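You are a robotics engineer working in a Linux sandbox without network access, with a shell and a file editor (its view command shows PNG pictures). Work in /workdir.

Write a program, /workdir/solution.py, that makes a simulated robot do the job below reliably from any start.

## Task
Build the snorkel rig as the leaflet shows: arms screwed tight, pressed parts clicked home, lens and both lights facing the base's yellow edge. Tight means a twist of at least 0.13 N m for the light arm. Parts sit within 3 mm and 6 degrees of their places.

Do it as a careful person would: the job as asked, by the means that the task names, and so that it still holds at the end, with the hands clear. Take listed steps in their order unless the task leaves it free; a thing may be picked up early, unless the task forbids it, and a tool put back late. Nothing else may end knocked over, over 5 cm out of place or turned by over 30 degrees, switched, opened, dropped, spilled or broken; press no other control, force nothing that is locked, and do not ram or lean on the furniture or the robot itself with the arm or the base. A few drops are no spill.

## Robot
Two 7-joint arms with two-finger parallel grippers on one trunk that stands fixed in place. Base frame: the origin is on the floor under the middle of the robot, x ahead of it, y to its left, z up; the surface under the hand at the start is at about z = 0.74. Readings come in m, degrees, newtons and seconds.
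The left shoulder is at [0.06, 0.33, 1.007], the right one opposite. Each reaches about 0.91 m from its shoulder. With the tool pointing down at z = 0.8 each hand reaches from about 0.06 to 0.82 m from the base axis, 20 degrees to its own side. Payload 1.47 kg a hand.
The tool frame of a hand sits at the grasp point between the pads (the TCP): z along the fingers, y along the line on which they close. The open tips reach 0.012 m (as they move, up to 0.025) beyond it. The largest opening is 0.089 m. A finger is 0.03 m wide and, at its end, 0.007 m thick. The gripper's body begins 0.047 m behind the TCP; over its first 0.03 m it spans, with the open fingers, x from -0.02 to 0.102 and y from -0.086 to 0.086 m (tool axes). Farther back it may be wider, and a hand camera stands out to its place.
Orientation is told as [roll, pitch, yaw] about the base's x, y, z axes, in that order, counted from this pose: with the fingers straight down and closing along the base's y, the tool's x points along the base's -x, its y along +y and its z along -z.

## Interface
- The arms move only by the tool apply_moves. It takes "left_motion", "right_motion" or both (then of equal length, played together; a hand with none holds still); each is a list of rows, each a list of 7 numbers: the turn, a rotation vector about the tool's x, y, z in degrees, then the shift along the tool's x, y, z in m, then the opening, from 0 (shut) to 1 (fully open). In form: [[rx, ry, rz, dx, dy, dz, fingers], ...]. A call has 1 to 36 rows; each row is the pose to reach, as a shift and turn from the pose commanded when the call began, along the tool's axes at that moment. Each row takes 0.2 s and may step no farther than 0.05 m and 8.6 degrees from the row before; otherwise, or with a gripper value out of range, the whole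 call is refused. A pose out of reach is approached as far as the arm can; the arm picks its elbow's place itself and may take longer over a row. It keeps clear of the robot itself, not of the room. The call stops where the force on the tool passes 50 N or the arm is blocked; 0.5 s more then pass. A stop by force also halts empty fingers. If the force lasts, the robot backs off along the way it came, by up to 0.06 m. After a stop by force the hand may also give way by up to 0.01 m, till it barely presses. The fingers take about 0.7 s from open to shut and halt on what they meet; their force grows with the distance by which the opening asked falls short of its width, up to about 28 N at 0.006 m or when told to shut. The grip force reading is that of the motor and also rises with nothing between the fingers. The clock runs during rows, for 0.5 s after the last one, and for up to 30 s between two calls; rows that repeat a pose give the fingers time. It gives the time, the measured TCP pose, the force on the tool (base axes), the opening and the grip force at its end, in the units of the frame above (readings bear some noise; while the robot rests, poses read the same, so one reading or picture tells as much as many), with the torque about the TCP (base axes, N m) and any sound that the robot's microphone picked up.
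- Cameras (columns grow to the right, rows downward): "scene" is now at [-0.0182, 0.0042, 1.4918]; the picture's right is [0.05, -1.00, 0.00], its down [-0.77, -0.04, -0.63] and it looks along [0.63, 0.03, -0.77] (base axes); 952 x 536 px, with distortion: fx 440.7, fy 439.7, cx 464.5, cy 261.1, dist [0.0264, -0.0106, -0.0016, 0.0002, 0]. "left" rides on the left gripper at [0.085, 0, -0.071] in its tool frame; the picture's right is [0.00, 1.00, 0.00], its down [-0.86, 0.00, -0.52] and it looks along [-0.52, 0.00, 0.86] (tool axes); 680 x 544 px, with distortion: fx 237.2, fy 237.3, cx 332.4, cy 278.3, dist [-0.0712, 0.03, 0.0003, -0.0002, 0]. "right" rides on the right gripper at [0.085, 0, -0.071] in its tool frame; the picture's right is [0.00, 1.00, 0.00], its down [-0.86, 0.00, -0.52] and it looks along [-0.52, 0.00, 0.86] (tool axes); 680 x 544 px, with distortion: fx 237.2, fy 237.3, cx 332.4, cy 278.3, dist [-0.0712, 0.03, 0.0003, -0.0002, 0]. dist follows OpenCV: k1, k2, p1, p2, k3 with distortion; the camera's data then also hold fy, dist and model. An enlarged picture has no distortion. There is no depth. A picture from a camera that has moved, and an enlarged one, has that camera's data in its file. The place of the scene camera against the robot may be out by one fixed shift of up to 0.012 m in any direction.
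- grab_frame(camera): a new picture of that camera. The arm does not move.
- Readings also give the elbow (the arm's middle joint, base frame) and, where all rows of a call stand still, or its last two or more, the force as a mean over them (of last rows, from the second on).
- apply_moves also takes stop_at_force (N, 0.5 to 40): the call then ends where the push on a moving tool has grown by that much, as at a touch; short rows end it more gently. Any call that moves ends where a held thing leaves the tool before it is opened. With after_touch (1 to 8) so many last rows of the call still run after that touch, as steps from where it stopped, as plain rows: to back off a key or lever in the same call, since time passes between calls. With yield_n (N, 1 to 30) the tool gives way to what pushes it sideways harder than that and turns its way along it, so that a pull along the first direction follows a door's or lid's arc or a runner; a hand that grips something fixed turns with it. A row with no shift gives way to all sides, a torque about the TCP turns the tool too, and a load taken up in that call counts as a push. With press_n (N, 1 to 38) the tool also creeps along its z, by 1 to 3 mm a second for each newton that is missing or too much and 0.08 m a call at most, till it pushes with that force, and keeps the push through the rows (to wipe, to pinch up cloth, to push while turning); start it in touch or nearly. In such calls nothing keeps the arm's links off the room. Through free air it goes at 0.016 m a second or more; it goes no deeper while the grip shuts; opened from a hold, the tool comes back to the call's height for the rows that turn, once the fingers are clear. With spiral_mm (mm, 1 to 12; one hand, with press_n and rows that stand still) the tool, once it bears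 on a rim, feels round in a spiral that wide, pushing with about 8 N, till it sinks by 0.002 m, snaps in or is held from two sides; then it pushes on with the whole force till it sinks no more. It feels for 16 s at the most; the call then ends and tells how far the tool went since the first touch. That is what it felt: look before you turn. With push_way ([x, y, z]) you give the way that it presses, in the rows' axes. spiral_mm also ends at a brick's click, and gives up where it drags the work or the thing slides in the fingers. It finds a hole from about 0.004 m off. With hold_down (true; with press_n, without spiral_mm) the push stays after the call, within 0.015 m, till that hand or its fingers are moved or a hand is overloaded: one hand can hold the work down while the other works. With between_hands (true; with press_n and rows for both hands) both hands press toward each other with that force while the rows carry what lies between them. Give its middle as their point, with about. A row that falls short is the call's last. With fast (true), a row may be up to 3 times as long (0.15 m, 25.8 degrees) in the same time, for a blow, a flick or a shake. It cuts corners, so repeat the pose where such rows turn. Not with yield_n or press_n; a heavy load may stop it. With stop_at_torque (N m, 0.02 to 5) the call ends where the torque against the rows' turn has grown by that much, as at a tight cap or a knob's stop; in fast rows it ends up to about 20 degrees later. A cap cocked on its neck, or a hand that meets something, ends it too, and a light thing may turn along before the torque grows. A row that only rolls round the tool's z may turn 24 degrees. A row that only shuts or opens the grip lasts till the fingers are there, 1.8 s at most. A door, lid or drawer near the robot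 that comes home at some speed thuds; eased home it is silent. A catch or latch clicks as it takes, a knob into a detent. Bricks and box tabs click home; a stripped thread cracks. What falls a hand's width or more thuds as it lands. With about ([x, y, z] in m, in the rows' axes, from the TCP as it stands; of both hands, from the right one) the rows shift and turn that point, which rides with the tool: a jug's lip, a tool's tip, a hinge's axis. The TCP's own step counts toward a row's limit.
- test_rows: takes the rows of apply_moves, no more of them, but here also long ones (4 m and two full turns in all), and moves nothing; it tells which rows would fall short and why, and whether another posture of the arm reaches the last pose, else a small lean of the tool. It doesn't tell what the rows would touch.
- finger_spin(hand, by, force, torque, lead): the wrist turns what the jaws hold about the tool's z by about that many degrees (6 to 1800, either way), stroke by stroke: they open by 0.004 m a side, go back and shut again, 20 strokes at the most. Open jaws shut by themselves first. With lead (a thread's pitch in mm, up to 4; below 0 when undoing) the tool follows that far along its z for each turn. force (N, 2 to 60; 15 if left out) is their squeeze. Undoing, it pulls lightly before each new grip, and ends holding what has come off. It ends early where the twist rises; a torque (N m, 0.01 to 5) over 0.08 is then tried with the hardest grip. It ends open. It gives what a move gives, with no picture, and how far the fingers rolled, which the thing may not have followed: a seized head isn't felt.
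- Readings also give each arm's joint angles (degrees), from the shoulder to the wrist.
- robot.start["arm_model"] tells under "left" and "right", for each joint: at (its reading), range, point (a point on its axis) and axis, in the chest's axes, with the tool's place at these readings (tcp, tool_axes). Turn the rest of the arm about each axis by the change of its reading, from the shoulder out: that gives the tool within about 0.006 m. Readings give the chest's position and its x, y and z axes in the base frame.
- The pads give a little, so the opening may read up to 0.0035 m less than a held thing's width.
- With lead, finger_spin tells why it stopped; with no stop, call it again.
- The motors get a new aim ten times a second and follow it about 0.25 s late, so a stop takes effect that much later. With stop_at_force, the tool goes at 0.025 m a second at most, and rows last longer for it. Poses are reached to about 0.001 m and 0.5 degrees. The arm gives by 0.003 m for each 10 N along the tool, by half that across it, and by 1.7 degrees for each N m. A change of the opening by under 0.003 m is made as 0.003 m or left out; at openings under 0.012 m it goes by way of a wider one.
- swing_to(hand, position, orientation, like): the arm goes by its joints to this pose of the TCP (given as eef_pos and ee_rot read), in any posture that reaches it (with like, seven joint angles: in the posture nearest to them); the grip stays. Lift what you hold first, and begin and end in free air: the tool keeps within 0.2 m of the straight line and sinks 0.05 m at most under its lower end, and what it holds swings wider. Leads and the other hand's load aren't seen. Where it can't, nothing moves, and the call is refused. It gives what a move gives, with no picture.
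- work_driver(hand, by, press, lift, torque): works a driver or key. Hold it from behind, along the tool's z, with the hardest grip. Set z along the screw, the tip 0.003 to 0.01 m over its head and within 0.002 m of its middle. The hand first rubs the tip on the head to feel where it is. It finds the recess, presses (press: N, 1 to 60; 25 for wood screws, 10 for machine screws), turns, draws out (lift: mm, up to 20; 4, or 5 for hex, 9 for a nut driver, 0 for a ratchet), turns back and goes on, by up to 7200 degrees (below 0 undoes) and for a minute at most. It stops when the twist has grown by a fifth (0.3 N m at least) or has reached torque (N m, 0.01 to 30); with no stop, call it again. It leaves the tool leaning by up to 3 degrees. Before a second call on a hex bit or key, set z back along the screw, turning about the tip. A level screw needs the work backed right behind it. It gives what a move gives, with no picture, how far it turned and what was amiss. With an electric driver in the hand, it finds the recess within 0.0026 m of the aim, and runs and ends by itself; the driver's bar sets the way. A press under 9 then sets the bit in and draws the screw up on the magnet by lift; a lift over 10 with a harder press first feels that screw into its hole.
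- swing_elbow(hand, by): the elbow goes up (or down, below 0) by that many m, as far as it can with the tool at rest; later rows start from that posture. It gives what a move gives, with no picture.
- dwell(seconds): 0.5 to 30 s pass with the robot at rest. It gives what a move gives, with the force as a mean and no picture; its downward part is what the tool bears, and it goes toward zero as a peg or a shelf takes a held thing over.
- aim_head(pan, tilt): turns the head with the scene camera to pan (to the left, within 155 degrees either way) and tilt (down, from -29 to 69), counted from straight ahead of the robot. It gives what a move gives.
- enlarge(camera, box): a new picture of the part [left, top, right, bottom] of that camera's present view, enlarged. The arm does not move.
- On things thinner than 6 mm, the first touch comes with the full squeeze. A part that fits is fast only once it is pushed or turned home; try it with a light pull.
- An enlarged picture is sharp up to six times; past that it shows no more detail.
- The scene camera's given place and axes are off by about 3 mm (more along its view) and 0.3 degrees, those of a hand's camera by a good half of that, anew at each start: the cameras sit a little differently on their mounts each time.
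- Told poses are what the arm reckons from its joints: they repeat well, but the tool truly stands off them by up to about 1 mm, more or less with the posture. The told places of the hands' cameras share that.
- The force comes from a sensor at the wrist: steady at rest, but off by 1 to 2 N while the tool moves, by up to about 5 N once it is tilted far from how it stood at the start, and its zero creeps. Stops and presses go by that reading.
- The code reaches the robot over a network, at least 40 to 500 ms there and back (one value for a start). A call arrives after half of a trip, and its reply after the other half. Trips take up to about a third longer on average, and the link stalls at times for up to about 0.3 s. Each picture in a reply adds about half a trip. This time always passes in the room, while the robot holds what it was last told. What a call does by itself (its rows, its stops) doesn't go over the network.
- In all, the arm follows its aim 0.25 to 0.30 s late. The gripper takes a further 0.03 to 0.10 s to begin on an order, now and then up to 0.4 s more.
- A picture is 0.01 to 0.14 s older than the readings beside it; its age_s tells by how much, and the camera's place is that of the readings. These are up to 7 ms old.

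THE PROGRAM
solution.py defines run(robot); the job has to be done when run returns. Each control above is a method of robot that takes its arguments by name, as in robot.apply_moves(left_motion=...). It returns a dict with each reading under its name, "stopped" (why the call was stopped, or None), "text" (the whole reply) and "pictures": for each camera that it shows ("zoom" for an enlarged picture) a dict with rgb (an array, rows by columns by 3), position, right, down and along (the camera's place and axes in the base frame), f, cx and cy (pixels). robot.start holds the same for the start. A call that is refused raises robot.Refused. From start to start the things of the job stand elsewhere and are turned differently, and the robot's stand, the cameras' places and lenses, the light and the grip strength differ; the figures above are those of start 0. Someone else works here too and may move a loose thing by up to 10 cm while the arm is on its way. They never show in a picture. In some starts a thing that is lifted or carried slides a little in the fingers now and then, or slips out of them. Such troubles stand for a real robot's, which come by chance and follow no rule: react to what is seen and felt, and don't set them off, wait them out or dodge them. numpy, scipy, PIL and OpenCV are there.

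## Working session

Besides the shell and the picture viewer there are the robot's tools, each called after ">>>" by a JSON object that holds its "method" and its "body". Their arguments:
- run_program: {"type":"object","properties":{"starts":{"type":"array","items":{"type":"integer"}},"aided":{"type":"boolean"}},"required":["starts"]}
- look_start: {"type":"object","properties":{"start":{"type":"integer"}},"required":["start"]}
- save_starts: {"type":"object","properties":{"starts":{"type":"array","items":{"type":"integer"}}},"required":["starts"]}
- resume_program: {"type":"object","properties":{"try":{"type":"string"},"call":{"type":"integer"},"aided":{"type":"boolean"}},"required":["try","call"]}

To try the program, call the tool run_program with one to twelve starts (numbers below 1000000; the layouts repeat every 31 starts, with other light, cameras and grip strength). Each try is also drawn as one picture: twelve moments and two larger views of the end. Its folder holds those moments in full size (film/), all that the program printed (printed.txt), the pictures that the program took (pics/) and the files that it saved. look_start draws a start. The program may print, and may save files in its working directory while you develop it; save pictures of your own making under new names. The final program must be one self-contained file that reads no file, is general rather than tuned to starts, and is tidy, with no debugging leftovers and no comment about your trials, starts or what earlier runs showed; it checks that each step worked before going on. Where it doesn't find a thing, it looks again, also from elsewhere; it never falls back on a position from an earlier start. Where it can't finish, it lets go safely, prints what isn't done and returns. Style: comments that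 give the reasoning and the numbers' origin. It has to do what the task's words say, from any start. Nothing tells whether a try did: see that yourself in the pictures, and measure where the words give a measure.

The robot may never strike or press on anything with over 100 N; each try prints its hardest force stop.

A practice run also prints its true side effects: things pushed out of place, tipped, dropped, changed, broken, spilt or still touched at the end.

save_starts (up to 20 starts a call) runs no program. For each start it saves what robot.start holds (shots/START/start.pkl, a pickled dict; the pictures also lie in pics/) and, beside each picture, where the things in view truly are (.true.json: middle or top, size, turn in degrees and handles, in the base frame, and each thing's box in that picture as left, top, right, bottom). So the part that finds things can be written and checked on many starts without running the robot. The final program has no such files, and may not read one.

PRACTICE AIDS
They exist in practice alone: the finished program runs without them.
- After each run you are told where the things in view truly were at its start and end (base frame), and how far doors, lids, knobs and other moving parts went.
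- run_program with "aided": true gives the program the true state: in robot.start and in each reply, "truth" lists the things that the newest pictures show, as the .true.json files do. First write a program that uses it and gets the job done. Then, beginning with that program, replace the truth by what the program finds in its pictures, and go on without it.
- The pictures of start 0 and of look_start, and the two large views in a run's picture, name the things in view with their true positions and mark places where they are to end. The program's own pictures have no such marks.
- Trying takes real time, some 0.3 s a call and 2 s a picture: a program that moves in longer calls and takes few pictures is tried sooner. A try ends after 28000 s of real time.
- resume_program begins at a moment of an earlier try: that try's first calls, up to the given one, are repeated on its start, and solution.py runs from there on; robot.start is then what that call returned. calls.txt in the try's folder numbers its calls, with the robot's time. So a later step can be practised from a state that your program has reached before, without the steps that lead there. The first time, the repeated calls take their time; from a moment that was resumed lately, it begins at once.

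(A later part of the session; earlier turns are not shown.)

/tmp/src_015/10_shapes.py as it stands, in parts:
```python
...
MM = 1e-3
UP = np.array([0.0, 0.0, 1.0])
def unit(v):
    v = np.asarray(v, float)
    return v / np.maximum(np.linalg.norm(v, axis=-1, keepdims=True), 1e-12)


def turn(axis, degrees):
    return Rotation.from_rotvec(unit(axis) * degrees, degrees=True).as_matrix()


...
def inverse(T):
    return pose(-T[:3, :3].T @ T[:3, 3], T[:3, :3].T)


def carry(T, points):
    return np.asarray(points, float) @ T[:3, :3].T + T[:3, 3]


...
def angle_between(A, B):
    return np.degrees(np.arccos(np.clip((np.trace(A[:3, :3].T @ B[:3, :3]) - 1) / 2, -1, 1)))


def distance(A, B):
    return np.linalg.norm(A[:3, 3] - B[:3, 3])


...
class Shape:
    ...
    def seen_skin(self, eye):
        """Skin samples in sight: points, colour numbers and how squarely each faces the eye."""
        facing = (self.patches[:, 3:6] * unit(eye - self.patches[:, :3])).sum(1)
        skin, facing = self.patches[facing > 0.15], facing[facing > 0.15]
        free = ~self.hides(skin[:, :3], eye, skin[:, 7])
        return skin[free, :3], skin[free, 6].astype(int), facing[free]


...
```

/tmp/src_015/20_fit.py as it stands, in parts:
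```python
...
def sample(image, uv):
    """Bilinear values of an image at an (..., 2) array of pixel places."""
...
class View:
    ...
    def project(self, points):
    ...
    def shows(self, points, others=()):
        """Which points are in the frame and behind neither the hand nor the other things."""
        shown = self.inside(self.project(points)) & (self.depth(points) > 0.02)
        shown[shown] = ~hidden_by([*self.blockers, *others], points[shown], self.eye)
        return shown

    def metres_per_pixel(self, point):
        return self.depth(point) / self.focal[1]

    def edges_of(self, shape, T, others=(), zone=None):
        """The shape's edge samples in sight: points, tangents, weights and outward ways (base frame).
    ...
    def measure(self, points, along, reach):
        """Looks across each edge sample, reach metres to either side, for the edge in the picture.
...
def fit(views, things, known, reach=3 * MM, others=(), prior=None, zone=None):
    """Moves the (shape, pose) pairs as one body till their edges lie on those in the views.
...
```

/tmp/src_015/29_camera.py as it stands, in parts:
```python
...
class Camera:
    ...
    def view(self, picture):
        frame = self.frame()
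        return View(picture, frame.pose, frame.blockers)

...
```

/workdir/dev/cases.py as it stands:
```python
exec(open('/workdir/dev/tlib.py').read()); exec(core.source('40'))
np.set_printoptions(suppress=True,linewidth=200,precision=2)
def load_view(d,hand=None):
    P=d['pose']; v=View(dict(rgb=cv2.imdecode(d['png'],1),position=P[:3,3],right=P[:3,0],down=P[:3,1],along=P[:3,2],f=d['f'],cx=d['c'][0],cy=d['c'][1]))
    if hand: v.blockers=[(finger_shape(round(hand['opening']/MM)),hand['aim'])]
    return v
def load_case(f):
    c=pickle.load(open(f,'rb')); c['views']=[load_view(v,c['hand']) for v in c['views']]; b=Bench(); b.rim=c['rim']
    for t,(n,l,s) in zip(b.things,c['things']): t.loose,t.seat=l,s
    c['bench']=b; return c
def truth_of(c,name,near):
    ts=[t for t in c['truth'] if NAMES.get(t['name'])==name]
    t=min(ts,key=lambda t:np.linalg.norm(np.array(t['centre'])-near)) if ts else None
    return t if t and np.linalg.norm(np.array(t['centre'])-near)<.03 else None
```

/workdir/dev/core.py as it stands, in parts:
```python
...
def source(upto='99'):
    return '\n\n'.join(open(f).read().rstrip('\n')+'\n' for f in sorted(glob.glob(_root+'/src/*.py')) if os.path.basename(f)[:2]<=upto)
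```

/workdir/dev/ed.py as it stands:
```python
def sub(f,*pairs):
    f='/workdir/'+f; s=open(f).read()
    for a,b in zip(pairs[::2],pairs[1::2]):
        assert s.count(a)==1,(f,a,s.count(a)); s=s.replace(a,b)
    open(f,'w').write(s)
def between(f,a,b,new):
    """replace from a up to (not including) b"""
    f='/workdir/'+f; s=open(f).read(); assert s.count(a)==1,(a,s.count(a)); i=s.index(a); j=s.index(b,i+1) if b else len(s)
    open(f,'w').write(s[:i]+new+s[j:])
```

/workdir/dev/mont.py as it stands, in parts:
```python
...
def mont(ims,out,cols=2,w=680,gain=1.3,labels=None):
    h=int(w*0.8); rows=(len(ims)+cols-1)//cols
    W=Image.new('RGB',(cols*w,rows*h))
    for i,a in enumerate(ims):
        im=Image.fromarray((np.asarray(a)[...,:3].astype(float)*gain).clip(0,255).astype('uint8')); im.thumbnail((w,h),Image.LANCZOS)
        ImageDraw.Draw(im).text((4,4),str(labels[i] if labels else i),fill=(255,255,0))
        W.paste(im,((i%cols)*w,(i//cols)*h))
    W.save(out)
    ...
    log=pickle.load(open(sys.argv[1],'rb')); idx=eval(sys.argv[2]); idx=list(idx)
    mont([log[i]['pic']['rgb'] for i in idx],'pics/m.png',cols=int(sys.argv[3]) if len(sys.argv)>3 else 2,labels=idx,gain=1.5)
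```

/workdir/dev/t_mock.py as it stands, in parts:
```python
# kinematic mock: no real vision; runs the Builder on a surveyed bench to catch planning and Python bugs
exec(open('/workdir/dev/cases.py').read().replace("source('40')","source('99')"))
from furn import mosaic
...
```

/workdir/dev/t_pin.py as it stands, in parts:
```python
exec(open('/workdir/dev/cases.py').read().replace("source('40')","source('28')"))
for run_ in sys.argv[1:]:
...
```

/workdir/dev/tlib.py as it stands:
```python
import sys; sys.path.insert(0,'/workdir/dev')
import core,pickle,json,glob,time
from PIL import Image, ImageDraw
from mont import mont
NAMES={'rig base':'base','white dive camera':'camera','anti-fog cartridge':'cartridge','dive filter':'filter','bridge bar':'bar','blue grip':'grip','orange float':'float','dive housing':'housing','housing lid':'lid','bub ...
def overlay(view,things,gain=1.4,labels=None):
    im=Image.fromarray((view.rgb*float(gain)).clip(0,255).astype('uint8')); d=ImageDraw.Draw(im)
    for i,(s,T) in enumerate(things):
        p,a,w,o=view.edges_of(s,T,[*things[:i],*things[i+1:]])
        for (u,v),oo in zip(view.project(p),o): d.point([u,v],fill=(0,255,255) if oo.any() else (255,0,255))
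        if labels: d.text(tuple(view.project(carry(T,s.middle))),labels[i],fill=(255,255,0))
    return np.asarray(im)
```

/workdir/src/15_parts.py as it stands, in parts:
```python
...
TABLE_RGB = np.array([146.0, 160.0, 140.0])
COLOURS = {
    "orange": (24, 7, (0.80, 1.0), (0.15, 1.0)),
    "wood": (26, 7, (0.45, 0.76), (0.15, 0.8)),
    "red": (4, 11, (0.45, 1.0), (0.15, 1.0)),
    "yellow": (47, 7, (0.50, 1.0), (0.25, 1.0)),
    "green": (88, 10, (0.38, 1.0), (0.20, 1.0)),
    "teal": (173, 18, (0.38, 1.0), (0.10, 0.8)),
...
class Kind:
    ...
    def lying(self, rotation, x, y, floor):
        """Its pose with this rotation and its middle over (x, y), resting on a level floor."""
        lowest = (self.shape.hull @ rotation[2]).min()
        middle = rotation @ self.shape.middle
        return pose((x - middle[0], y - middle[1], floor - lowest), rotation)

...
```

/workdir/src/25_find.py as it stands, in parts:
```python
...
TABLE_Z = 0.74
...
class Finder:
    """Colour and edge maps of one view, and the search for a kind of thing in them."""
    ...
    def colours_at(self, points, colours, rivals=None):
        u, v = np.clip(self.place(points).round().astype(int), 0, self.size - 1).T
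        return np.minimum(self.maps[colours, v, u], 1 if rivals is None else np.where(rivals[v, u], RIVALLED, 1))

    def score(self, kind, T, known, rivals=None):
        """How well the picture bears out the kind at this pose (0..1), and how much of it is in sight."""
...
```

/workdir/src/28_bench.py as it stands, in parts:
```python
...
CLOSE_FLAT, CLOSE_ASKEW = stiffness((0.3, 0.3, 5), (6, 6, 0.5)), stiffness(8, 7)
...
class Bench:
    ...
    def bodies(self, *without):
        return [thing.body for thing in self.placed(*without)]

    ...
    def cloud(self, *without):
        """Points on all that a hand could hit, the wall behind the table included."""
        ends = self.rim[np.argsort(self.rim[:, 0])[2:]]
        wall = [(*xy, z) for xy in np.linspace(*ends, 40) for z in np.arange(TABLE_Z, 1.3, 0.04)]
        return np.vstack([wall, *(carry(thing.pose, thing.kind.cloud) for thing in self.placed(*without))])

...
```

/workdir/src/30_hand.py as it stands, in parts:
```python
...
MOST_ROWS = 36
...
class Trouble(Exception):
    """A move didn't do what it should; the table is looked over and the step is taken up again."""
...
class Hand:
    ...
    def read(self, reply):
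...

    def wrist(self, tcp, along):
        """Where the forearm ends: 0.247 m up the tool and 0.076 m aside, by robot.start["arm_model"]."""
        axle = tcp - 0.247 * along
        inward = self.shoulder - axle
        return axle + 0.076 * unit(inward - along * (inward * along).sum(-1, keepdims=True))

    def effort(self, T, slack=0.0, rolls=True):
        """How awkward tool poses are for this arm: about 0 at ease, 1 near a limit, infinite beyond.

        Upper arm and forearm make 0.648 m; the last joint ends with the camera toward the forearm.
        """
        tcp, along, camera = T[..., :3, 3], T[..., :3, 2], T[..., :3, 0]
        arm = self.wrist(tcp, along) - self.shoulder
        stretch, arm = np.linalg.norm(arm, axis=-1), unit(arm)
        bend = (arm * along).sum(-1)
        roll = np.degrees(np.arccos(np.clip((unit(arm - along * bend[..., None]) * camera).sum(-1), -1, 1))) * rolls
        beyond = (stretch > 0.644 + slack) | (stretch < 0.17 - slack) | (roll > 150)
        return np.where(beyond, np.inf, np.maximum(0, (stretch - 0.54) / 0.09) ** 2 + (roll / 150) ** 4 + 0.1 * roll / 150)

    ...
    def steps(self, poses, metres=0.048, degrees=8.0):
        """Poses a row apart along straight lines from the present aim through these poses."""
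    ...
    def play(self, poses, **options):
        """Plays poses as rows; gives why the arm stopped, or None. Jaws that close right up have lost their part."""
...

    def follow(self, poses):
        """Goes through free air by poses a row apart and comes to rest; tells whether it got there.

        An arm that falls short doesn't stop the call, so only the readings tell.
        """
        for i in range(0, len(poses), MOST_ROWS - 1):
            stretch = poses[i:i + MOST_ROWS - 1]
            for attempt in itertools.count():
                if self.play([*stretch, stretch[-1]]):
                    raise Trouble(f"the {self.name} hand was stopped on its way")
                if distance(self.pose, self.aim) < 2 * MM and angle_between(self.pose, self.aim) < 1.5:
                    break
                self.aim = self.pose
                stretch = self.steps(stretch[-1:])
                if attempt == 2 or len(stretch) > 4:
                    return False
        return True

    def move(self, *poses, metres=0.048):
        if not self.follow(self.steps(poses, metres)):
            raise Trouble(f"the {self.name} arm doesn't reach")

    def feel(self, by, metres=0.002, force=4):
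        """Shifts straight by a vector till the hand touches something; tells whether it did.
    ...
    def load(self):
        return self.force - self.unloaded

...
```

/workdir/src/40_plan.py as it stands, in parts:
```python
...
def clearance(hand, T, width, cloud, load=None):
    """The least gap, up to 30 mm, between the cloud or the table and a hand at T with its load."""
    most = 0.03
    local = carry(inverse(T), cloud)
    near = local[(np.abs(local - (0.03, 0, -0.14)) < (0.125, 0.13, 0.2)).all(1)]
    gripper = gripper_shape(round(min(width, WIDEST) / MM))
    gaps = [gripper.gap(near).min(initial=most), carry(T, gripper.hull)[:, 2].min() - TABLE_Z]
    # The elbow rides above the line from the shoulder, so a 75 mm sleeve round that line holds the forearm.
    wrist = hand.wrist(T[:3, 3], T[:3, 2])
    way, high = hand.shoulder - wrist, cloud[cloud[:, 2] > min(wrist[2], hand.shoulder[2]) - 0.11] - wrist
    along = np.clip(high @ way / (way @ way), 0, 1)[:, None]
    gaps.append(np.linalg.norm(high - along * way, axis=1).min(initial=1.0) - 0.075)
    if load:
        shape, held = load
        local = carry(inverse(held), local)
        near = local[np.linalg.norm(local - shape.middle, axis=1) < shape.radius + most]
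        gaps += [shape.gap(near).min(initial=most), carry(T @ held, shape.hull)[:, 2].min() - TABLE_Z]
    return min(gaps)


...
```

View /workdir/runs/016_start34/film.png

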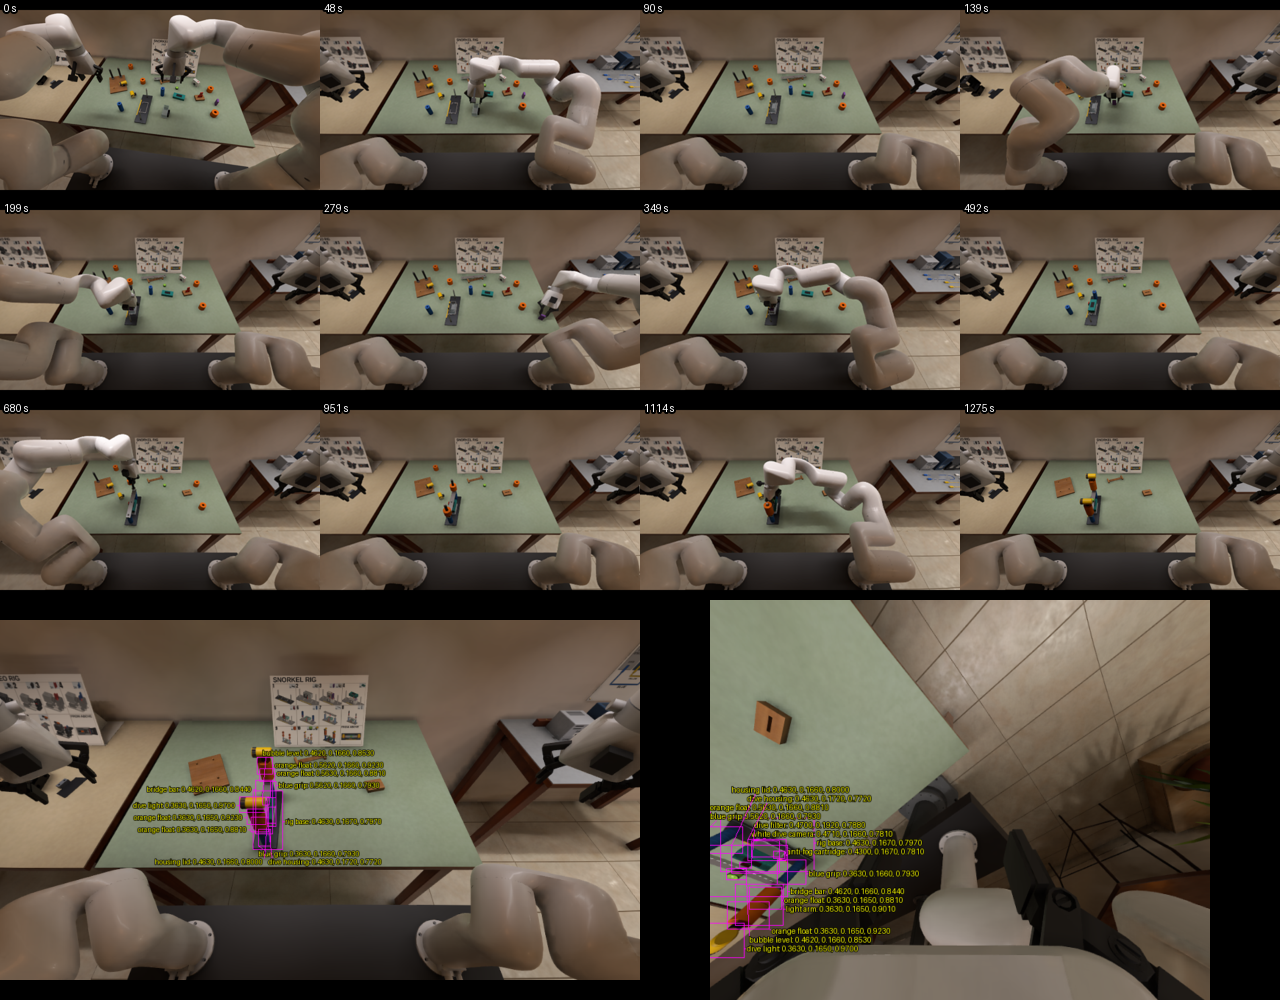

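```bash
cd /workdir && cat > dev/fk.py <<'E'
import pickle,glob,numpy as np
from scipy.spatial.transform import Rotation as R
_st=pickle.load(open(sorted(glob.glob('/workdir/shots/*/start.pkl'))[0],'rb')); AM=_st['arm_model']
def fk(name,q):
    m=AM[name]; js=m['joints'] if 'joints' in m else m
    T=np.eye(4); pts=[];axes=[]
    for j,a in zip(js,q):
        p=np.array(j['point']);ax=np.array(j['axis'])
        pts.append(T[:3,:3]@p+T[:3,3]+[0,0,1.007]); axes.append(T[:3,:3]@ax)
        M=np.eye(4); M[:3,:3]=R.from_rotvec(ax*np.radians(a-j['at'])).as_matrix(); M[:3,3]=p-M[:3,:3]@p; T=T@M
    return np.array(pts),np.array(axes),T[:3,:3]@np.array(m['tcp'])+T[:3,3]+[0,0,1.007]
if __name__=='__main__':
    np.set_printoptions(suppress=True,precision=3)
    print(AM['left'])
    for q in ([-39,34,73,143,-132,22,102],[-29,38,70,140,-128,25,99],[-140,55,145,127,-30,100,35]): print(*fk('left',q),sep='\n')
E
python3 dev/fk.py; sed -n 500,520p runs/016_start34/calls.txt | cut -c1-150
```

```text
{'at': [60.3, -32.97, -33.08, 120.59, -17.3, 88.08, -147.77], 'range': [[-175.0, 175.0], [-116.0, 118.0], [-175.0, 175.0], [-3.0, 181.0], [-175.0, 175.0], [-95.0, 178.0], [-175.0, 175.0]], 'point': [[0.06, 0.33, 0.0], [0.06, 0.33, 0.0], [-0.019, 0.4685, 0.2458], [0.0242, 0.4506, 0.2698], [0.3281, 0.2861, 0.3319], [0.3281, 0.2861, 0.3319], [0.3923, 0.2455, 0.2349]], 'axis': [[0.0, 0.0, -1.0], [0.8687, 0.4954, 0.0], [0.2696, -0.4727, -0.839], [0.501, 0.8129, -0.297], [-0.8451, 0.5335, 0.0344], [0.5338, 0.8456, 0.0002], [0.0007, -0.0006, 1.0]], 'slides': [False, False, False, False, False, False, False], 'tcp': [0.3922, 0.2456, 0.0851], 'tool_axes': [[-1.0, 0.0005, 0.0007], [0.0005, 1.0, 0.0006], [-0.0007, 0.0006, -1.0]]}
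500 962.0 s apply_moves
501 962.0 s enlarge
502 963.2 s apply_moves
503 964.9 s apply_moves
504 967.1 s apply_moves
505 972.2 s test_rows
506 978.3 s apply_moves
507 978.5 s test_rows
508 979.6 s apply_moves
509 979.8 s test_rows
510 980.8 s apply_moves
511 981.8 s apply_moves
512 982.8 s apply_moves
513 983.0 s test_rows
514 983.9 s apply_moves
515 984.1 s test_rows
516 985.1 s apply_moves
517 985.3 s test_rows
518 987.3 s apply_moves
519 988.3 s apply_moves
520 988.4 s enlargeTraceback (most recent call last):
  File "/workdir/dev/fk.py", line 15, in <module>
    for q in ([-39,34,73,143,-132,22,102],[-29,38,70,140,-128,25,99],[-140,55,145,127,-30,100,35]): print(*fk('left',q),sep='\n')
                                                                                                           ~~^^^^^^^^^^
  File "/workdir/dev/fk.py", line 8, in fk
    p=np.array(j['point']);ax=np.array(j['axis'])
               ~^^^^^^^^^
TypeError: string indices must be integers, not 'str'
```

```bash
cd /workdir && cat > dev/fk.py <<'E'
import pickle,glob,numpy as np
from scipy.spatial.transform import Rotation as R
_st=pickle.load(open(sorted(glob.glob('/workdir/shots/*/start.pkl'))[0],'rb')); AM=_st['arm_model']
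def fk(name,q):
    m=AM[name]; T=np.eye(4); pts=[];axes=[]
    for p,ax,at,a in zip(np.array(m['point']),np.array(m['axis']),m['at'],q):
        pts.append(T[:3,:3]@p+T[:3,3]+[0,0,1.007]); axes.append(T[:3,:3]@ax)
        M=np.eye(4); M[:3,:3]=R.from_rotvec(ax*np.radians(a-at)).as_matrix(); M[:3,3]=p-M[:3,:3]@p; T=T@M
    return np.array(pts),np.array(axes),T[:3,:3]@np.array(m['tcp'])+T[:3,3]+[0,0,1.007]
if __name__=='__main__':
    np.set_printoptions(suppress=True,precision=3)
    for q in ([-39,34,73,143,-132,22,102],[-29,38,70,140,-128,25,99],[-140,55,145,127,-30,100,35]): p,a,t=fk('left',q); print(np.c_[p,a],t,sep='\n')
E
python3 dev/fk.py; grep -h "^\[.*swing" runs/016_*/log.txt | head -40 | cut -c1-150
```

```text
[[ 0.06   0.33   1.007  0.     0.    -1.   ]
 [ 0.06   0.33   1.007 -0.629  0.777  0.   ]
 [ 0.187  0.433  1.25  -0.435 -0.352 -0.829]
 [ 0.229  0.402  1.241  0.432  0.726 -0.535]
 [ 0.342  0.164  1.009 -0.128  0.637  0.76 ]
 [ 0.342  0.164  1.009  0.374 -0.679  0.632]
 [ 0.326  0.076  0.925 -0.463  0.453  0.762]]
[0.395 0.008 0.81 ]
[[ 0.06   0.33   1.007  0.     0.    -1.   ]
 [ 0.06   0.33   1.007 -0.485  0.875  0.   ]
 [ 0.218  0.417  1.238 -0.539 -0.298 -0.788]
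 [ 0.254  0.381  1.227  0.482  0.658 -0.579]
 [ 0.333  0.125  1.    -0.032  0.673  0.739]
 [ 0.333  0.125  1.     0.393 -0.671  0.628]
 [ 0.311  0.035  0.919 -0.417  0.479  0.773]]
[ 0.373 -0.037  0.803]
[[ 0.06   0.33   1.007  0.     0.    -1.   ]
 [ 0.06   0.33   1.007 -0.643 -0.766  0.   ]
 [-0.124  0.484  1.175  0.628 -0.527 -0.574]
 [-0.086  0.492  1.21   0.275  0.839 -0.47 ]
 [ 0.238  0.46   1.342 -0.959  0.207 -0.191]
 [ 0.238  0.46   1.342  0.207  0.978  0.024]
 [ 0.315  0.446  1.247 -0.022 -0.02   1.   ]]
[0.318 0.449 1.097]
[6s c4] swing l [  60  -33  -33  121  -17   88 -148] [-142   52  136  119  -34  101   40] 5s 
[13s c8] swing r [  52  -11  -23  114   -4   76 -149] [-142   52  136  119  -34  101   40] 5s 
[94s c53] swing l [-75 -33  26 121  14  89 -13] [-142   52  136  119  -34  101   40] 3s 
[574s c291] swing l [-14 -30 -17 122  -9  87  12] [-142   52  136  119  -34  101   40] 4s 
[7s c4] swing l [  40  -15  -14  118   -4   76 -153] [-142   52  136  119  -34  101   40] 5s 
[15s c8] swing r [  80  -32  -46  119  -22   84 -139] [-142   51  136  119  -34  101   40] 6s 
[600s c279] swing l [-24 -29 -10 122  -5  87   8] [-142   52  136  119  -34  101   40] 4s 
[756s c327] swing r [-73 -33  25 121  14  89 -12] [-142   52  136  119  -34  101   40] 4s 
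[7s c4] swing l [  37  -26  -17  127   -7   78 -157] [-142   52  136  119  -34  101   40] 5s 
[15s c8] swing r [  83  -20  -49  116  -15   78 -142] [-141   52  136  119  -34  101   40] 6s 
[722s c296] swing l [-61 -31  17 122   9  87  -7] [-142   52  136  119  -34  101   40] 3s 
[847s c322] swing l [-19 -30 -13 122  -7  87  10] [-142   52  136  119  -34  101   40] 4s 
[5s c4] swing l [-39 -24  20 124   8  79 158] [-142   52  136  119  -34  101   40] 3s 
[10s c8] swing r [  29    8   11   93   -2   80 -140] [-142   52  136  119  -34  101   40] 4s 
[451s c276] swing r [-89  92 151 112 -59 145  78] [-142   52  136  119  -34  101   40] 2s 
[763s c422] swing l [-106  -46   42  120   29   97  -30] [-142   52  136  119  -34  101   40] 4s 
[6s c4] swing l [  53  -31  -41  124  -20   81 -160] [-142   52  136  119  -34  101   40] 5s 
[12s c8] swing r [  31   -4    0  108    0   77 -149] [-142   52  136  119  -34  101   40] 4s 
[90s c48] swing l [-58 -30  15 122   7  87  -5] [-142   52  136  119  -34  101   40] 3s 
[287s c168] swing l [-76 -34  27 122  15  89 -14] [-142   52  136  119  -34  101   40] 3s 
[328s c192] swing l [-68 -32  22 122  11  88 -10] [-142   52  136  119  -34  101   40] 3s 
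[376s c224] swing l [-51 -29  10 122   5  87  -3] [-142   52  136  119  -34  101   40] 4s 
[492s c250] swing l [-29 -29  -6 122  -3  87   6] [-142   52  136  119  -34  101   40] 4s 
[606s c275] swing l [-24 -30 -10 122  -5  87   8] [-142   52  136  119  -34  101   40] 4s 
[6s c4] swing l [  39  -16  -15  120   -4   76 -154] [-142   52  136  119  -34  101   40] 5s 
[12s c8] swing r [ -60   33   89   94  -33   87 -149] [-142   52  136  119  -34  101   40] 4s 
[294s c173] swing l [-71 -32  24 122  13  88 -11] [-142   52  136  119  -34  101   40] 4s 
[551s c271] swing l [-18 -30 -14 122  -7  87  10] [-142   52  136  119  -34  101   40] 4s 
[697s c318] swing r [-90 -38  35 121  21  92 -20] [-141   52  136  119  -34  101   40] 3s 
```

```bash
cd /workdir && python3 - <<'E'
exec(open('/workdir/dev/ed.py').read())
between('src/30_hand.py','    def wrist(self, tcp, along):','    def effort(self',
'''    def wrist(self, tcp, along, forearm=None):
        """Where the forearm ends: 0.247 m up the tool and 0.076 m aside, by robot.start["arm_model"].

        Aside is toward the side that the forearm comes from, which for a stretched arm is the shoulder's.
        """
        axle = tcp - 0.247 * along
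        inward = self.shoulder - axle if forearm is None else forearm
        return axle + 0.076 * unit(inward - along * (inward * along).sum(-1, keepdims=True))

    def wrists(self, T):
        """The places where the wrist may be for a tool pose, since the arm picks its elbow's place itself:
        raised, and swung to either side. The links of 0.298 and 0.351 m tell how steep the forearm is."""
        straight = self.wrist(T[:3, 3], T[:3, 2])
        span, inward = np.linalg.norm(self.shoulder - straight), unit(self.shoulder - straight)
        steep = np.arccos(min(1.0, (span ** 2 + 0.351 ** 2 - 0.298 ** 2) / (2 * span * 0.351))) + np.radians(13)
        aside, swing = unit(np.cross(inward, UP)), np.radians([[-40], [0], [40]])
        raised = np.cos(swing) * np.cross(aside, inward) + np.sin(swing) * aside
        return np.vstack([straight, self.wrist(T[:3, 3], T[:3, 2], np.cos(steep) * inward + np.sin(steep) * raised)])

''')
sub('src/40_plan.py','''    # The elbow rides above the line from the shoulder, so a 75 mm sleeve round that line holds the forearm.
    wrist = hand.wrist(T[:3, 3], T[:3, 2])
    way, high = hand.shoulder - wrist, cloud[cloud[:, 2] > min(wrist[2], hand.shoulder[2]) - 0.11] - wrist
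    along = np.clip(high @ way / (way @ way), 0, 1)[:, None]
    gaps.append(np.linalg.norm(high - along * way, axis=1).min(initial=1.0) - 0.075)
''','''    # The elbow rides above the line from the shoulder, so a 75 mm sleeve round that line holds the forearm.
    for wrist in hand.wrists(T):
        way, high = hand.shoulder - wrist, cloud[cloud[:, 2] > min(wrist[2], hand.shoulder[2]) - 0.11] - wrist
        along = np.clip(high @ way / (way @ way), 0, 1)[:, None]
        gaps.append(np.linalg.norm(high - along * way, axis=1).min(initial=1.0) - 0.075)
''')
between('src/30_hand.py','    def follow(self, poses):','    def move(self',
'''    def follow(self, poses):
        """Goes through free air by poses a row apart and comes to rest; tells whether it got there.

        An arm that falls short doesn't stop the call, so only the readings tell. One that meets
        something goes two rows back along its way.
        """
        way = [self.aim, *poses]
        for i in range(0, len(poses), MOST_ROWS - 1):
            stretch = poses[i:i + MOST_ROWS - 1]
            for attempt in itertools.count():
                if self.play([*stretch, stretch[-1]]):
                    reached = np.argmin([distance(T, self.aim) + 0.005 * angle_between(T, self.aim) for T in way])
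                    self.play(self.steps([way[max(0, reached - 2)]]))
                    return False
                if distance(self.pose, self.aim) < 2 * MM and angle_between(self.pose, self.aim) < 1.5:
                    break
                self.aim = self.pose
                stretch = self.steps(stretch[-1:])
                if attempt == 2 or len(stretch) > 4:
                    return False
        return True

''')
sub('src/30_hand.py','''raise Trouble(f"the {self.name} arm doesn't reach")''','''raise Trouble(f"the {self.name} hand didn't get through")''')
E
for r in runs/01[3-6]_*; do grep -H "SLID" $r/log.txt; done | sed 's/runs.//; s/.log.txt:\[[0-9]*s c[0-9]*\]//; s/  */ /g; s/\[ /[/g; s/\. / /g' | cut -c1-170
```

```text
013_start0 hold grip w27.2 d[0.7 -0.6 11.3]r[-0.7 -9.2 -0.5] [0.69 0.81] err[1.1 0.2 -9.7]t1/9 SLID #38
013_start0 hold grip w29.6 d[3.7 0.3 -4.2]r[-0.3 -4.3 -0.2] [0.73 0.76] err[3.2 -1.8 -5.8]t6/5 SLID #47
013_start0 hold grip w29.6 d[3 -0 -1.7]r[0.7 -3.6 0.1] [0.84] err[0.9 0.6 1.7]t2/4 SLID #66
013_start0 hold grip w27.2 d[0.2 0.4 11.3]r[0.2 -7.5 0.1] [0.69 0.79] err[-1.9 0.1 -11 ]t1/7 SLID #82
013_start0 hold grip w29.6 d[7 0 -11.3]r[0.1 -25.2 0.2] [0.44 0.76] err[-0.6 0.2 1.3]t22/25 SLID #91
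013_start0 hold grip w29.6 d[5.1 -0.1 -1.9]r[1.1 -13.5 1 ] [0.64 0.78] err[0.6 0.7 -8.8]t4/14 SLID #97
013_start0 hold grip w27.2 d[0.7 0.5 12.2]r[0.4 -8.7 -0.1] [0.69 0.82] err[0 0 -11.]t1/9 SLID #103
013_start0 hold grip w27.2 d[-1.1 0.2 11.9]r[0.3 -8.1 0.1] [0.69 0.81] err[-0.4 0.5 -11.3]t0/8 SLID #109
013_start0 hold grip w26.8 d[1.6 -0 11.9]r[-0 -9 0.] [0.69 0.8 ] err[-0.3 0.3 -11.2]t0/9 SLID #115
013_start2 hold grip w26.9 d[0.1 -0.3 11.2]r[-0.8 -7.4 -0.4] [0.69 0.78] err[-1.1 0.2 -11.7]t0/8 SLID #40
013_start4 hold lid w44.7 d[-1.3 -0.1 3.5]r[0.3 0.3 0.1] [0.92] err[-0.1 -2.3 -0.3]y0t0/0 SLID #23
013_start4 hold grip w27.3 d[2.2 -0.1 11.5]r[-0.3 -10.9 -0.2] [0.66 0.84] err[1.5 -1.1 -10.7]t0/11 SLID #44
013_start4 hold grip w29.7 d[4.5 0.1 -4.9]r[0.4 -5.9 0.4] [0.83] err[2.6 -1.8 -7.7]t3/6 SLID #53
013_start4 hold grip w29.1 d[-2.4 -0.1 1.7]r[0.2 -21.2 0.2] [0.5 0.82] err[0.1 -1.8 0.3]t21/21 SLID #75
013_start5 hold grip w29.7 d[3.1 0.5 -2 ]r[-0.2 -2.6 0.3] [0.89] err[1.3 -1.3 1.1]t1/2 SLID #50
013_start5 hold grip w26.9 d[-2.9 -0.1 9.6]r[-0.3 -4 -0.1] [0.73 0.86] err[-2.6 0.4 -9.8]t0/4 SLID #66
014_start4 hold grip w27.3 d[0.3 -0.3 10.6]r[-0.5 -7.5 0 ] [0.7 0.83] err[0.2 -0.3 -9.5]t0/8 SLID #5
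014_start4 hold grip w27.3 d[4.9 0 4.4]r[-0.2 -12.4 -0.2] [0.63 0.84] err[-3.5 0.9 -12.9]t8/12 SLID #8
014_start4 hold grip w26.7 d[5.4 -0.1 2.9]r[-0.1 -11.1 -0.1] [0.63 0.78] err[-9.6 5.4 -12.1]t15/11 SLID #11
014_start5 hold grip w29.7 d[3.2 -0.2 -1.4]r[-0.4 -1.8 -0.2] [0.86] err[1.3 0.3 0.9]t1/2 SLID #14
014_start5 hold grip w27.3 d[-3.6 -0.5 2.7]r[-0.9 2.9 0.5] [0.86] err[-1.3 1.7 -1.7]t1/3 SLID #20
014_start5 hold grip w29.7 d[2.7 -0.3 -3.3]r[-0 -2.7 -0.2] [0.91] err[1 -2.3 1.1]t1/3 SLID #23
015_start4 SLID hold bar w9.9 d[-5.1 -0 -1.4]r[-0.1 12.6 0 ] [0.51 0.69] err[-4.4 0 -1 ]y-0t2/13 #53
015_start4 SLID hold bar w9.9 d[5.6 -0.1 1.6]r[-0.8 -16.6 -0.1] [0.59 0.68] err[0.5 -0.5 -0.5]y-1t17/17 #58
015_start4 SLID hold bar w9.9 d[-5.6 -0.1 0.5]r[-0.2 15.3 -0.7] [0.62 0.77] err[-1.7 0.7 0 ]y-1t1/15 #59
015_start4 SLID hold arm w15.6 d[-0.1 -0 22.5]r[0.1 0.4 0 ] [0.27 0.57] err[0.9 -0.6 2.7]t0/0 #81
016_start0 SLID hold bar w10.0 d[1.2 -0.4 2.8]r[1 0.4 -1.7] [0.49 0.88] err[1.1 -0.5 0.6]y-0t1/0 #52
016_start1 SLID hold housing w38.1 d[-1.1 0 5.5]r[0.1 -0.6 -0.1] [0.6 0.8] err[2.2 -0.5 0.9]y0t0/1 #5
016_start1 SLID hold light w62.1 d[0.9 0.1 2.9]r[-0.4 -7.2 -0.9] [0.63 0.92] #125
016_start1 SLID hold light w62.1 d[3.4 -0 1.8]r[0.1 1 0.5] [0.58 0.93] #131
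016_start17 SLID hold light w61.9 d[0.5 0.1 -0.1]r[-0.4 17.2 -0.5] [0.66 0.74] #113
016_start34 SLID hold cartridge w28.9 d[3 -0.2 9.2]r[-0.7 -8.8 -0.7] [0.76 0.9 ] err[-2.7 -0.1 -7.4]y1t1/9 #11
016_start34 SLID hold cartridge w28.9 d[6.2 -0.3 4.4]r[-0.6 -10.9 -0.3] [0.77 0.92] err[2.8 1.2 -3.5]y-0t0/11 #18
016_start34 SLID hold bar w9.9 d[1.3 -0.2 2.4]r[-0.1 -6.4 -0.4] [0.74 0.85] err[1.1 -1.1 2 ]y0t3/6 #77
016_start34 SLID hold light w61.9 d[-2.1 -0 2.2]r[-0.2 -6.5 -0.2] [0.71 0.87] err[0.3 -0.5 0.9]y0t0/6 #150
016_start38 SLID hold level w25.7 d[-0.6 -0.1 8.2]r[0.1 -24.9 0.2] [0.41 0.57] err[-2.2 -0.8 -7.8]t1/25 #98
016_start38 SLID hold light w62.0 d[0.2 0 2.5]r[-0.2 -7.4 -0.3] [0.67 0.91] err[-0.4 -1 0.8]y1t1/7 #124
```

```bash
cd /workdir && cat dev/mont.py; cat > dev/v_hold.py <<'E'
exec(open('/workdir/dev/cases.py').read())
from mont import mont
from PIL import Image, ImageDraw
def draw(view,things,crop=True,gain=1.6,up=2):
    im=Image.fromarray((view.rgb*gain).clip(0,255).astype('uint8')).resize(tuple(int(n) for n in view.size*up),Image.BICUBIC); d=ImageDraw.Draw(im); al=[]
    for i,(s,T) in enumerate(things):
        p,a,w,o=view.edges_of(s,T,[*things[:i],*things[i+1:]]); uv=(view.project(p)+.5)*up; al.append(uv)
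        for (u,v),oo in zip(uv,o): d.rectangle([u-1,v-1,u+1,v+1],fill=(0,255,255) if oo.any() else (255,0,255))
    if crop and len(al[0]):
        c=(al[0].min(0)+al[0].max(0))/2; h=np.ptp(al[0],axis=0).max()*.62; im=im.crop([int(x) for x in (*(c-h),*(c+h))])
    return im
if __name__=='__main__':
    ims=[]
    for a in sys.argv[1:]:
        r,n=a.split(':'); c=load_case(glob.glob(f'runs/{r}/cases/{int(n):03d}_*')[0]); h=c['hand']
        if 'hold' in c['tag']: k=c['bench'].things[h['held']].kind; T=h['aim']@c['before']
        else: k=c['bench'].things[c['index']].kind; T=c['T']
        ims.append(draw(c['views'][0],[(k.shape,T)]))
    mont(ims,'pics/m.png',cols=min(3,len(ims)) if len(ims)!=4 else 2,w=500 if len(ims)!=4 else 600,gain=1.0,labels=sys.argv[1:])
E
python3 dev/v_hold.py 016_start38:124 016_start34:150 016_start17:113 016_start34:11 016_start38:98 016_start1:125
```

```text
import sys,pickle,numpy as np
from PIL import Image, ImageDraw
def mont(ims,out,cols=2,w=680,gain=1.3,labels=None):
    h=int(w*0.8); rows=(len(ims)+cols-1)//cols
    W=Image.new('RGB',(cols*w,rows*h))
    for i,a in enumerate(ims):
        im=Image.fromarray((np.asarray(a)[...,:3].astype(float)*gain).clip(0,255).astype('uint8')); im.thumbnail((w,h),Image.LANCZOS)
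        ImageDraw.Draw(im).text((4,4),str(labels[i] if labels else i),fill=(255,255,0))
        W.paste(im,((i%cols)*w,(i//cols)*h))
    W.save(out)
if __name__=='__main__':
    log=pickle.load(open(sys.argv[1],'rb')); idx=eval(sys.argv[2]); idx=list(idx)
    mont([log[i]['pic']['rgb'] for i in idx],'pics/m.png',cols=int(sys.argv[3]) if len(sys.argv)>3 else 2,labels=idx,gain=1.5)
```

View /workdir/pics/m.png

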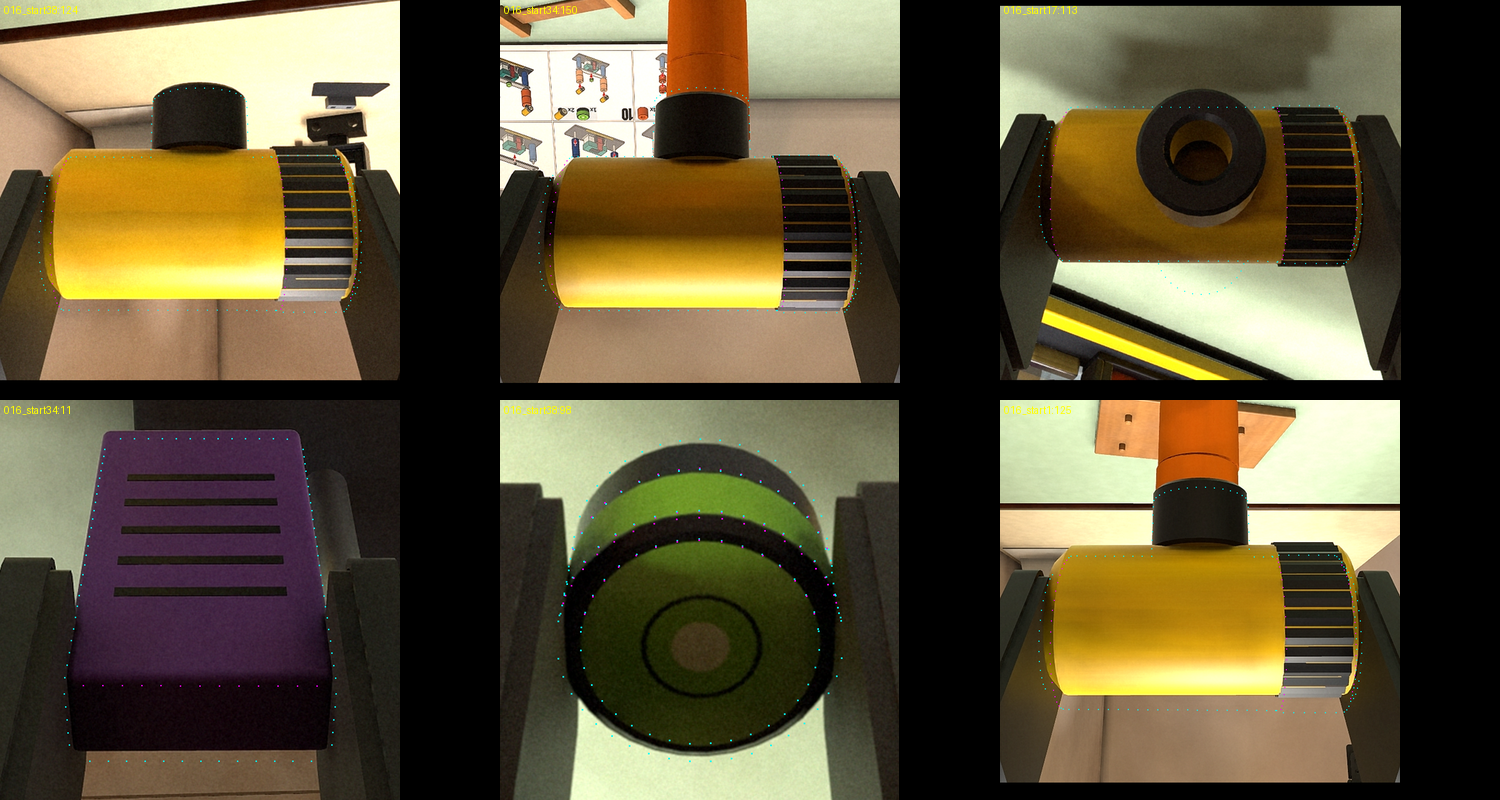

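```bash
cd /workdir && python3 - <<'E'
import json,glob
seen={}
for f in sorted(glob.glob('shots/*/pics/*scene*.true.json')+glob.glob('shots/*/*scene*.true.json'))[:20]:
    d=json.load(open(f)); d=d['things'] if isinstance(d,dict) and 'things' in d else d
    for t in d:
        if t['name'] in('dive light','bubble level','anti-fog cartridge') and t['name'] not in seen: seen[t['name']]=t
for t in seen.values(): print(t)
E
cat > dev/t_parts.py <<'E'
exec(open('/workdir/dev/cases.py').read().replace("source('40')","source('28')"))
def parts(F,kind,T,known):
    skin, colour, facing = kind.rough.seen_skin(carry(inverse(T), F.view.eye)); skin=carry(T,skin); shown=F.view.shows(skin,known)
    points, along, weight, out = F.view.edges_of(kind.shape, T, known)
    val=F.colours_at(skin[shown],colour[shown]); o={}
    for c in np.unique(colour[shown]):
        m=colour[shown]==c; rgb=sample(F.view.rgb,F.view.project(skin[shown][m]))*TABLE_RGB/F.rgb0
        hsv=cv2.cvtColor((rgb[None]/255).astype(np.float32),cv2.COLOR_RGB2HSV)[0]
        o[list(COLOURS)[c]]=f"{np.average(val[m],weights=facing[shown][m]):.2f} h{np.percentile(hsv[:,0],[20,80]).round()} s{np.percentile(hsv[:,1],[20,80])} v{np.percentile(hsv[:,2],[20,80])}"
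    tol=max(.8*MM,1.5*F.view.metres_per_pixel(points[0])); _,miss,clear=F.view.measure(points,along,1.5*tol)
    return round(np.average((clear>0)*np.exp(-(miss/tol)**2),weights=weight),2),o
name=sys.argv[1]
for f_ in sorted(glob.glob(f'runs/016*/cases/*_in_{name}.pkl'))[:int(sys.argv[2])]:
    c=load_case(f_); b=c['bench']; t=b.things[c['index']]; v=c['views'][0]; tr=truth_of(c,name,t.middle if t.pose is not None else c['T'][:3,3])
    if not tr or tr['tilt']>5: continue
    T=t.kind.lying(turn(UP,tr['yaw']),*tr['centre'][:2],TABLE_Z); T,_=fit([v],[(t.kind.shape,T)],CLOSE_FLAT,3*MM,b.bodies(t))
    F=Finder(v,c['hand']['rgb'],T[:3,3],1.2*MM); F.rgb0=c['hand']['rgb']
    print(f_[9:-13].replace('/cases',''),round(F.score(t.kind,T,b.bodies(t))[0],2),*parts(F,t.kind,T,b.bodies(t)))
E
python3 dev/t_parts.py level 60 | sed 's/\. / /g; s/\.\]/]/g; s/  */ /g' | awk 'NR%2==1' | cut -c1-200
```

```text
{'name': 'anti-fog cartridge', 'centre': [0.53, -0.419, 0.766], 'size': [0.012, 0.029, 0.052], 'yaw': -72.0, 'tilt': 0, 'foot_top_z': [0.74, 0.792], 'box': [679, 269, 702, 296]}
{'name': 'bubble level', 'centre': [0.528, -0.33, 0.748], 'size': [0.026, 0.026, 0.017], 'yaw': -180.0, 'tilt': 0, 'foot_top_z': [0.74, 0.757], 'box': [635, 280, 651, 295]}
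{'name': 'dive light', 'centre': [0.528, 0.452, 0.767], 'size': [0.032, 0.062, 0.045], 'yaw': -121.0, 'tilt': 80, 'foot_top_z': [0.747, 0.786], 'box': [244, 252, 278, 282]}
start0/098 0.82 0.93 {'green': '0.68 h[72 79] s[0.56 0.78] v[0.33 0.37]', 'black': '1.00 h[44 50] s[0.31 0.47] v[0.07 0.1 ]'}
start0/101 0.82 0.94 {'green': '0.67 h[69 80] s[0.55 0.79] v[0.28 0.35]', 'black': '1.00 h[49 52] s[0.34 0.42] v[0.06 0.09]'}
start0/104 0.83 0.95 {'green': '0.66 h[70 80] s[0.51 0.78] v[0.31 0.36]', 'black': '1.00 h[46 53] s[0.32 0.44] v[0.07 0.11]'}
start0/107 0.81 0.93 {'green': '0.66 h[70 78] s[0.54 0.77] v[0.33 0.39]', 'black': '1.00 h[44 56] s[0.32 0.42] v[0.07 0.11]'}
start0/110 0.81 0.93 {'green': '0.64 h[70 80] s[0.55 0.78] v[0.3 0.35]', 'black': '1.00 h[53 57] s[0.32 0.46] v[0.06 0.1 ]'}
start0/113 0.82 0.93 {'green': '0.66 h[70 79] s[0.56 0.78] v[0.3 0.36]', 'black': '1.00 h[54 62] s[0.34 0.37] v[0.07 0.1 ]'}
start0/116 0.82 0.93 {'green': '0.66 h[70 79] s[0.54 0.78] v[0.3 0.36]', 'black': '1.00 h[51 55] s[0.33 0.38] v[0.07 0.11]'}
start0/119 0.81 0.93 {'green': '0.65 h[70 79] s[0.52 0.77] v[0.32 0.39]', 'black': '1.00 h[40 52] s[0.29 0.39] v[0.08 0.11]'}
start1/101 0.88 0.95 {'green': '0.78 h[74 84] s[0.56 0.76] v[0.41 0.49]', 'black': '0.99 h[56 72] s[0.27 0.36] v[0.09 0.15]'}
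start17/100 0.82 0.95 {'green': '0.65 h[72 80] s[0.56 0.78] v[0.32 0.38]', 'black': '1.00 h[55 66] s[0.29 0.38] v[0.07 0.12]'}
start34/131 0.83 0.94 {'green': '0.77 h[75 86] s[0.56 0.77] v[0.37 0.53]', 'black': '0.59 h[69 82] s[0.16 0.24] v[0.17 0.2 ]'}
start38/093 0.91 0.95 {'green': '0.86 h[73 81] s[0.56 0.78] v[0.33 0.39]', 'black': '0.99 h[46 53] s[0.27 0.44] v[0.1 0.14]'}
start38/097 0.72 0.93 {'green': '0.45 h[71 79] s[0.71 0.86] v[0.16 0.21]', 'black': '1.00 h[43 61] s[0.4 0.5] v[0.05 0.08]'}
start38/106 0.94 0.94 {'green': '0.97 h[82 86] s[0.51 0.73] v[0.45 0.55]', 'black': '0.89 h[54 76] s[0.15 0.19] v[0.12 0.16]'}
start44/098 0.66 0.59 {'green': '0.76 h[52 80] s[0.33 0.78] v[0.29 0.44]', 'black': '0.80 h[59 78] s[0.19 0.32] v[0.1 0.23]'}
```

```bash
cd /workdir && sed -i 's/"green": (88, 10, (0.38, 1.0), (0.20, 1.0))/"green": (82, 14, (0.38, 1.0), (0.10, 1.0))/' src/15_parts.py && python3 dev/t_parts.py level 60 | sed 's/\. / /g; s/\.\]/]/g; s/  */ /g' | awk 'NR%2==0' | cut -c1-200 | sed -n '1,2p;9,20p'; python3 dev/v_hold.py 016_start0:98 016_start0:99 016_start38:94 016_start44:98 016_start17:111 016_start17:112
```

```text
start0/099 0.75 0.89 {'green': '0.53 h[55 71] s[0.64 0.81] v[0.16 0.2 ]', 'black': '1.00 h[32 38] s[0.64 0.76] v[0.02 0.11]'}
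start0/102 0.73 0.89 {'green': '0.47 h[59 69] s[0.65 0.81] v[0.15 0.19]', 'black': '1.00 h[39 44] s[0.57 0.76] v[0.02 0.08]'}
start1/102 0.93 0.9 {'green': '1.00 h[70 79] s[0.59 0.81] v[0.24 0.29]', 'black': '1.00 h[46 63] s[0.46 0.55] v[0.04 0.07]'}
start17/101 0.86 0.89 {'green': '0.82 h[66 76] s[0.59 0.78] v[0.21 0.24]', 'black': '1.00 h[33 46] s[0.44 0.5 ] v[0.04 0.08]'}
start34/132 0.95 0.93 {'green': '0.99 h[77 81] s[0.63 0.84] v[0.23 0.3 ]', 'black': '1.00 h[45 61] s[0.27 0.39] v[0.08 0.1 ]'}
start38/096 0.95 0.94 {'green': '1.00 h[75 81] s[0.55 0.76] v[0.45 0.48]', 'black': '0.84 h[46 61] s[0.2 0.31] v[0.14 0.17]'}
start38/102 0.0 0.97 {'green': '0.00 h[142 230] s[0.06 0.11] v[1.18 1.29]'}
start38/107 0.89 0.9 {'green': '0.92 h[70 85] s[0.54 0.72] v[0.27 0.42]', 'black': '0.94 h[59 86] s[0.23 0.25] v[0.09 0.14]'}
start44/099 0.75 0.69 {'green': '0.82 h[57 79] s[0.51 0.77] v[0.19 0.3 ]', 'black': '1.00 h[47 52] s[0.32 0.6 ] v[0.04 0.07]'}
```

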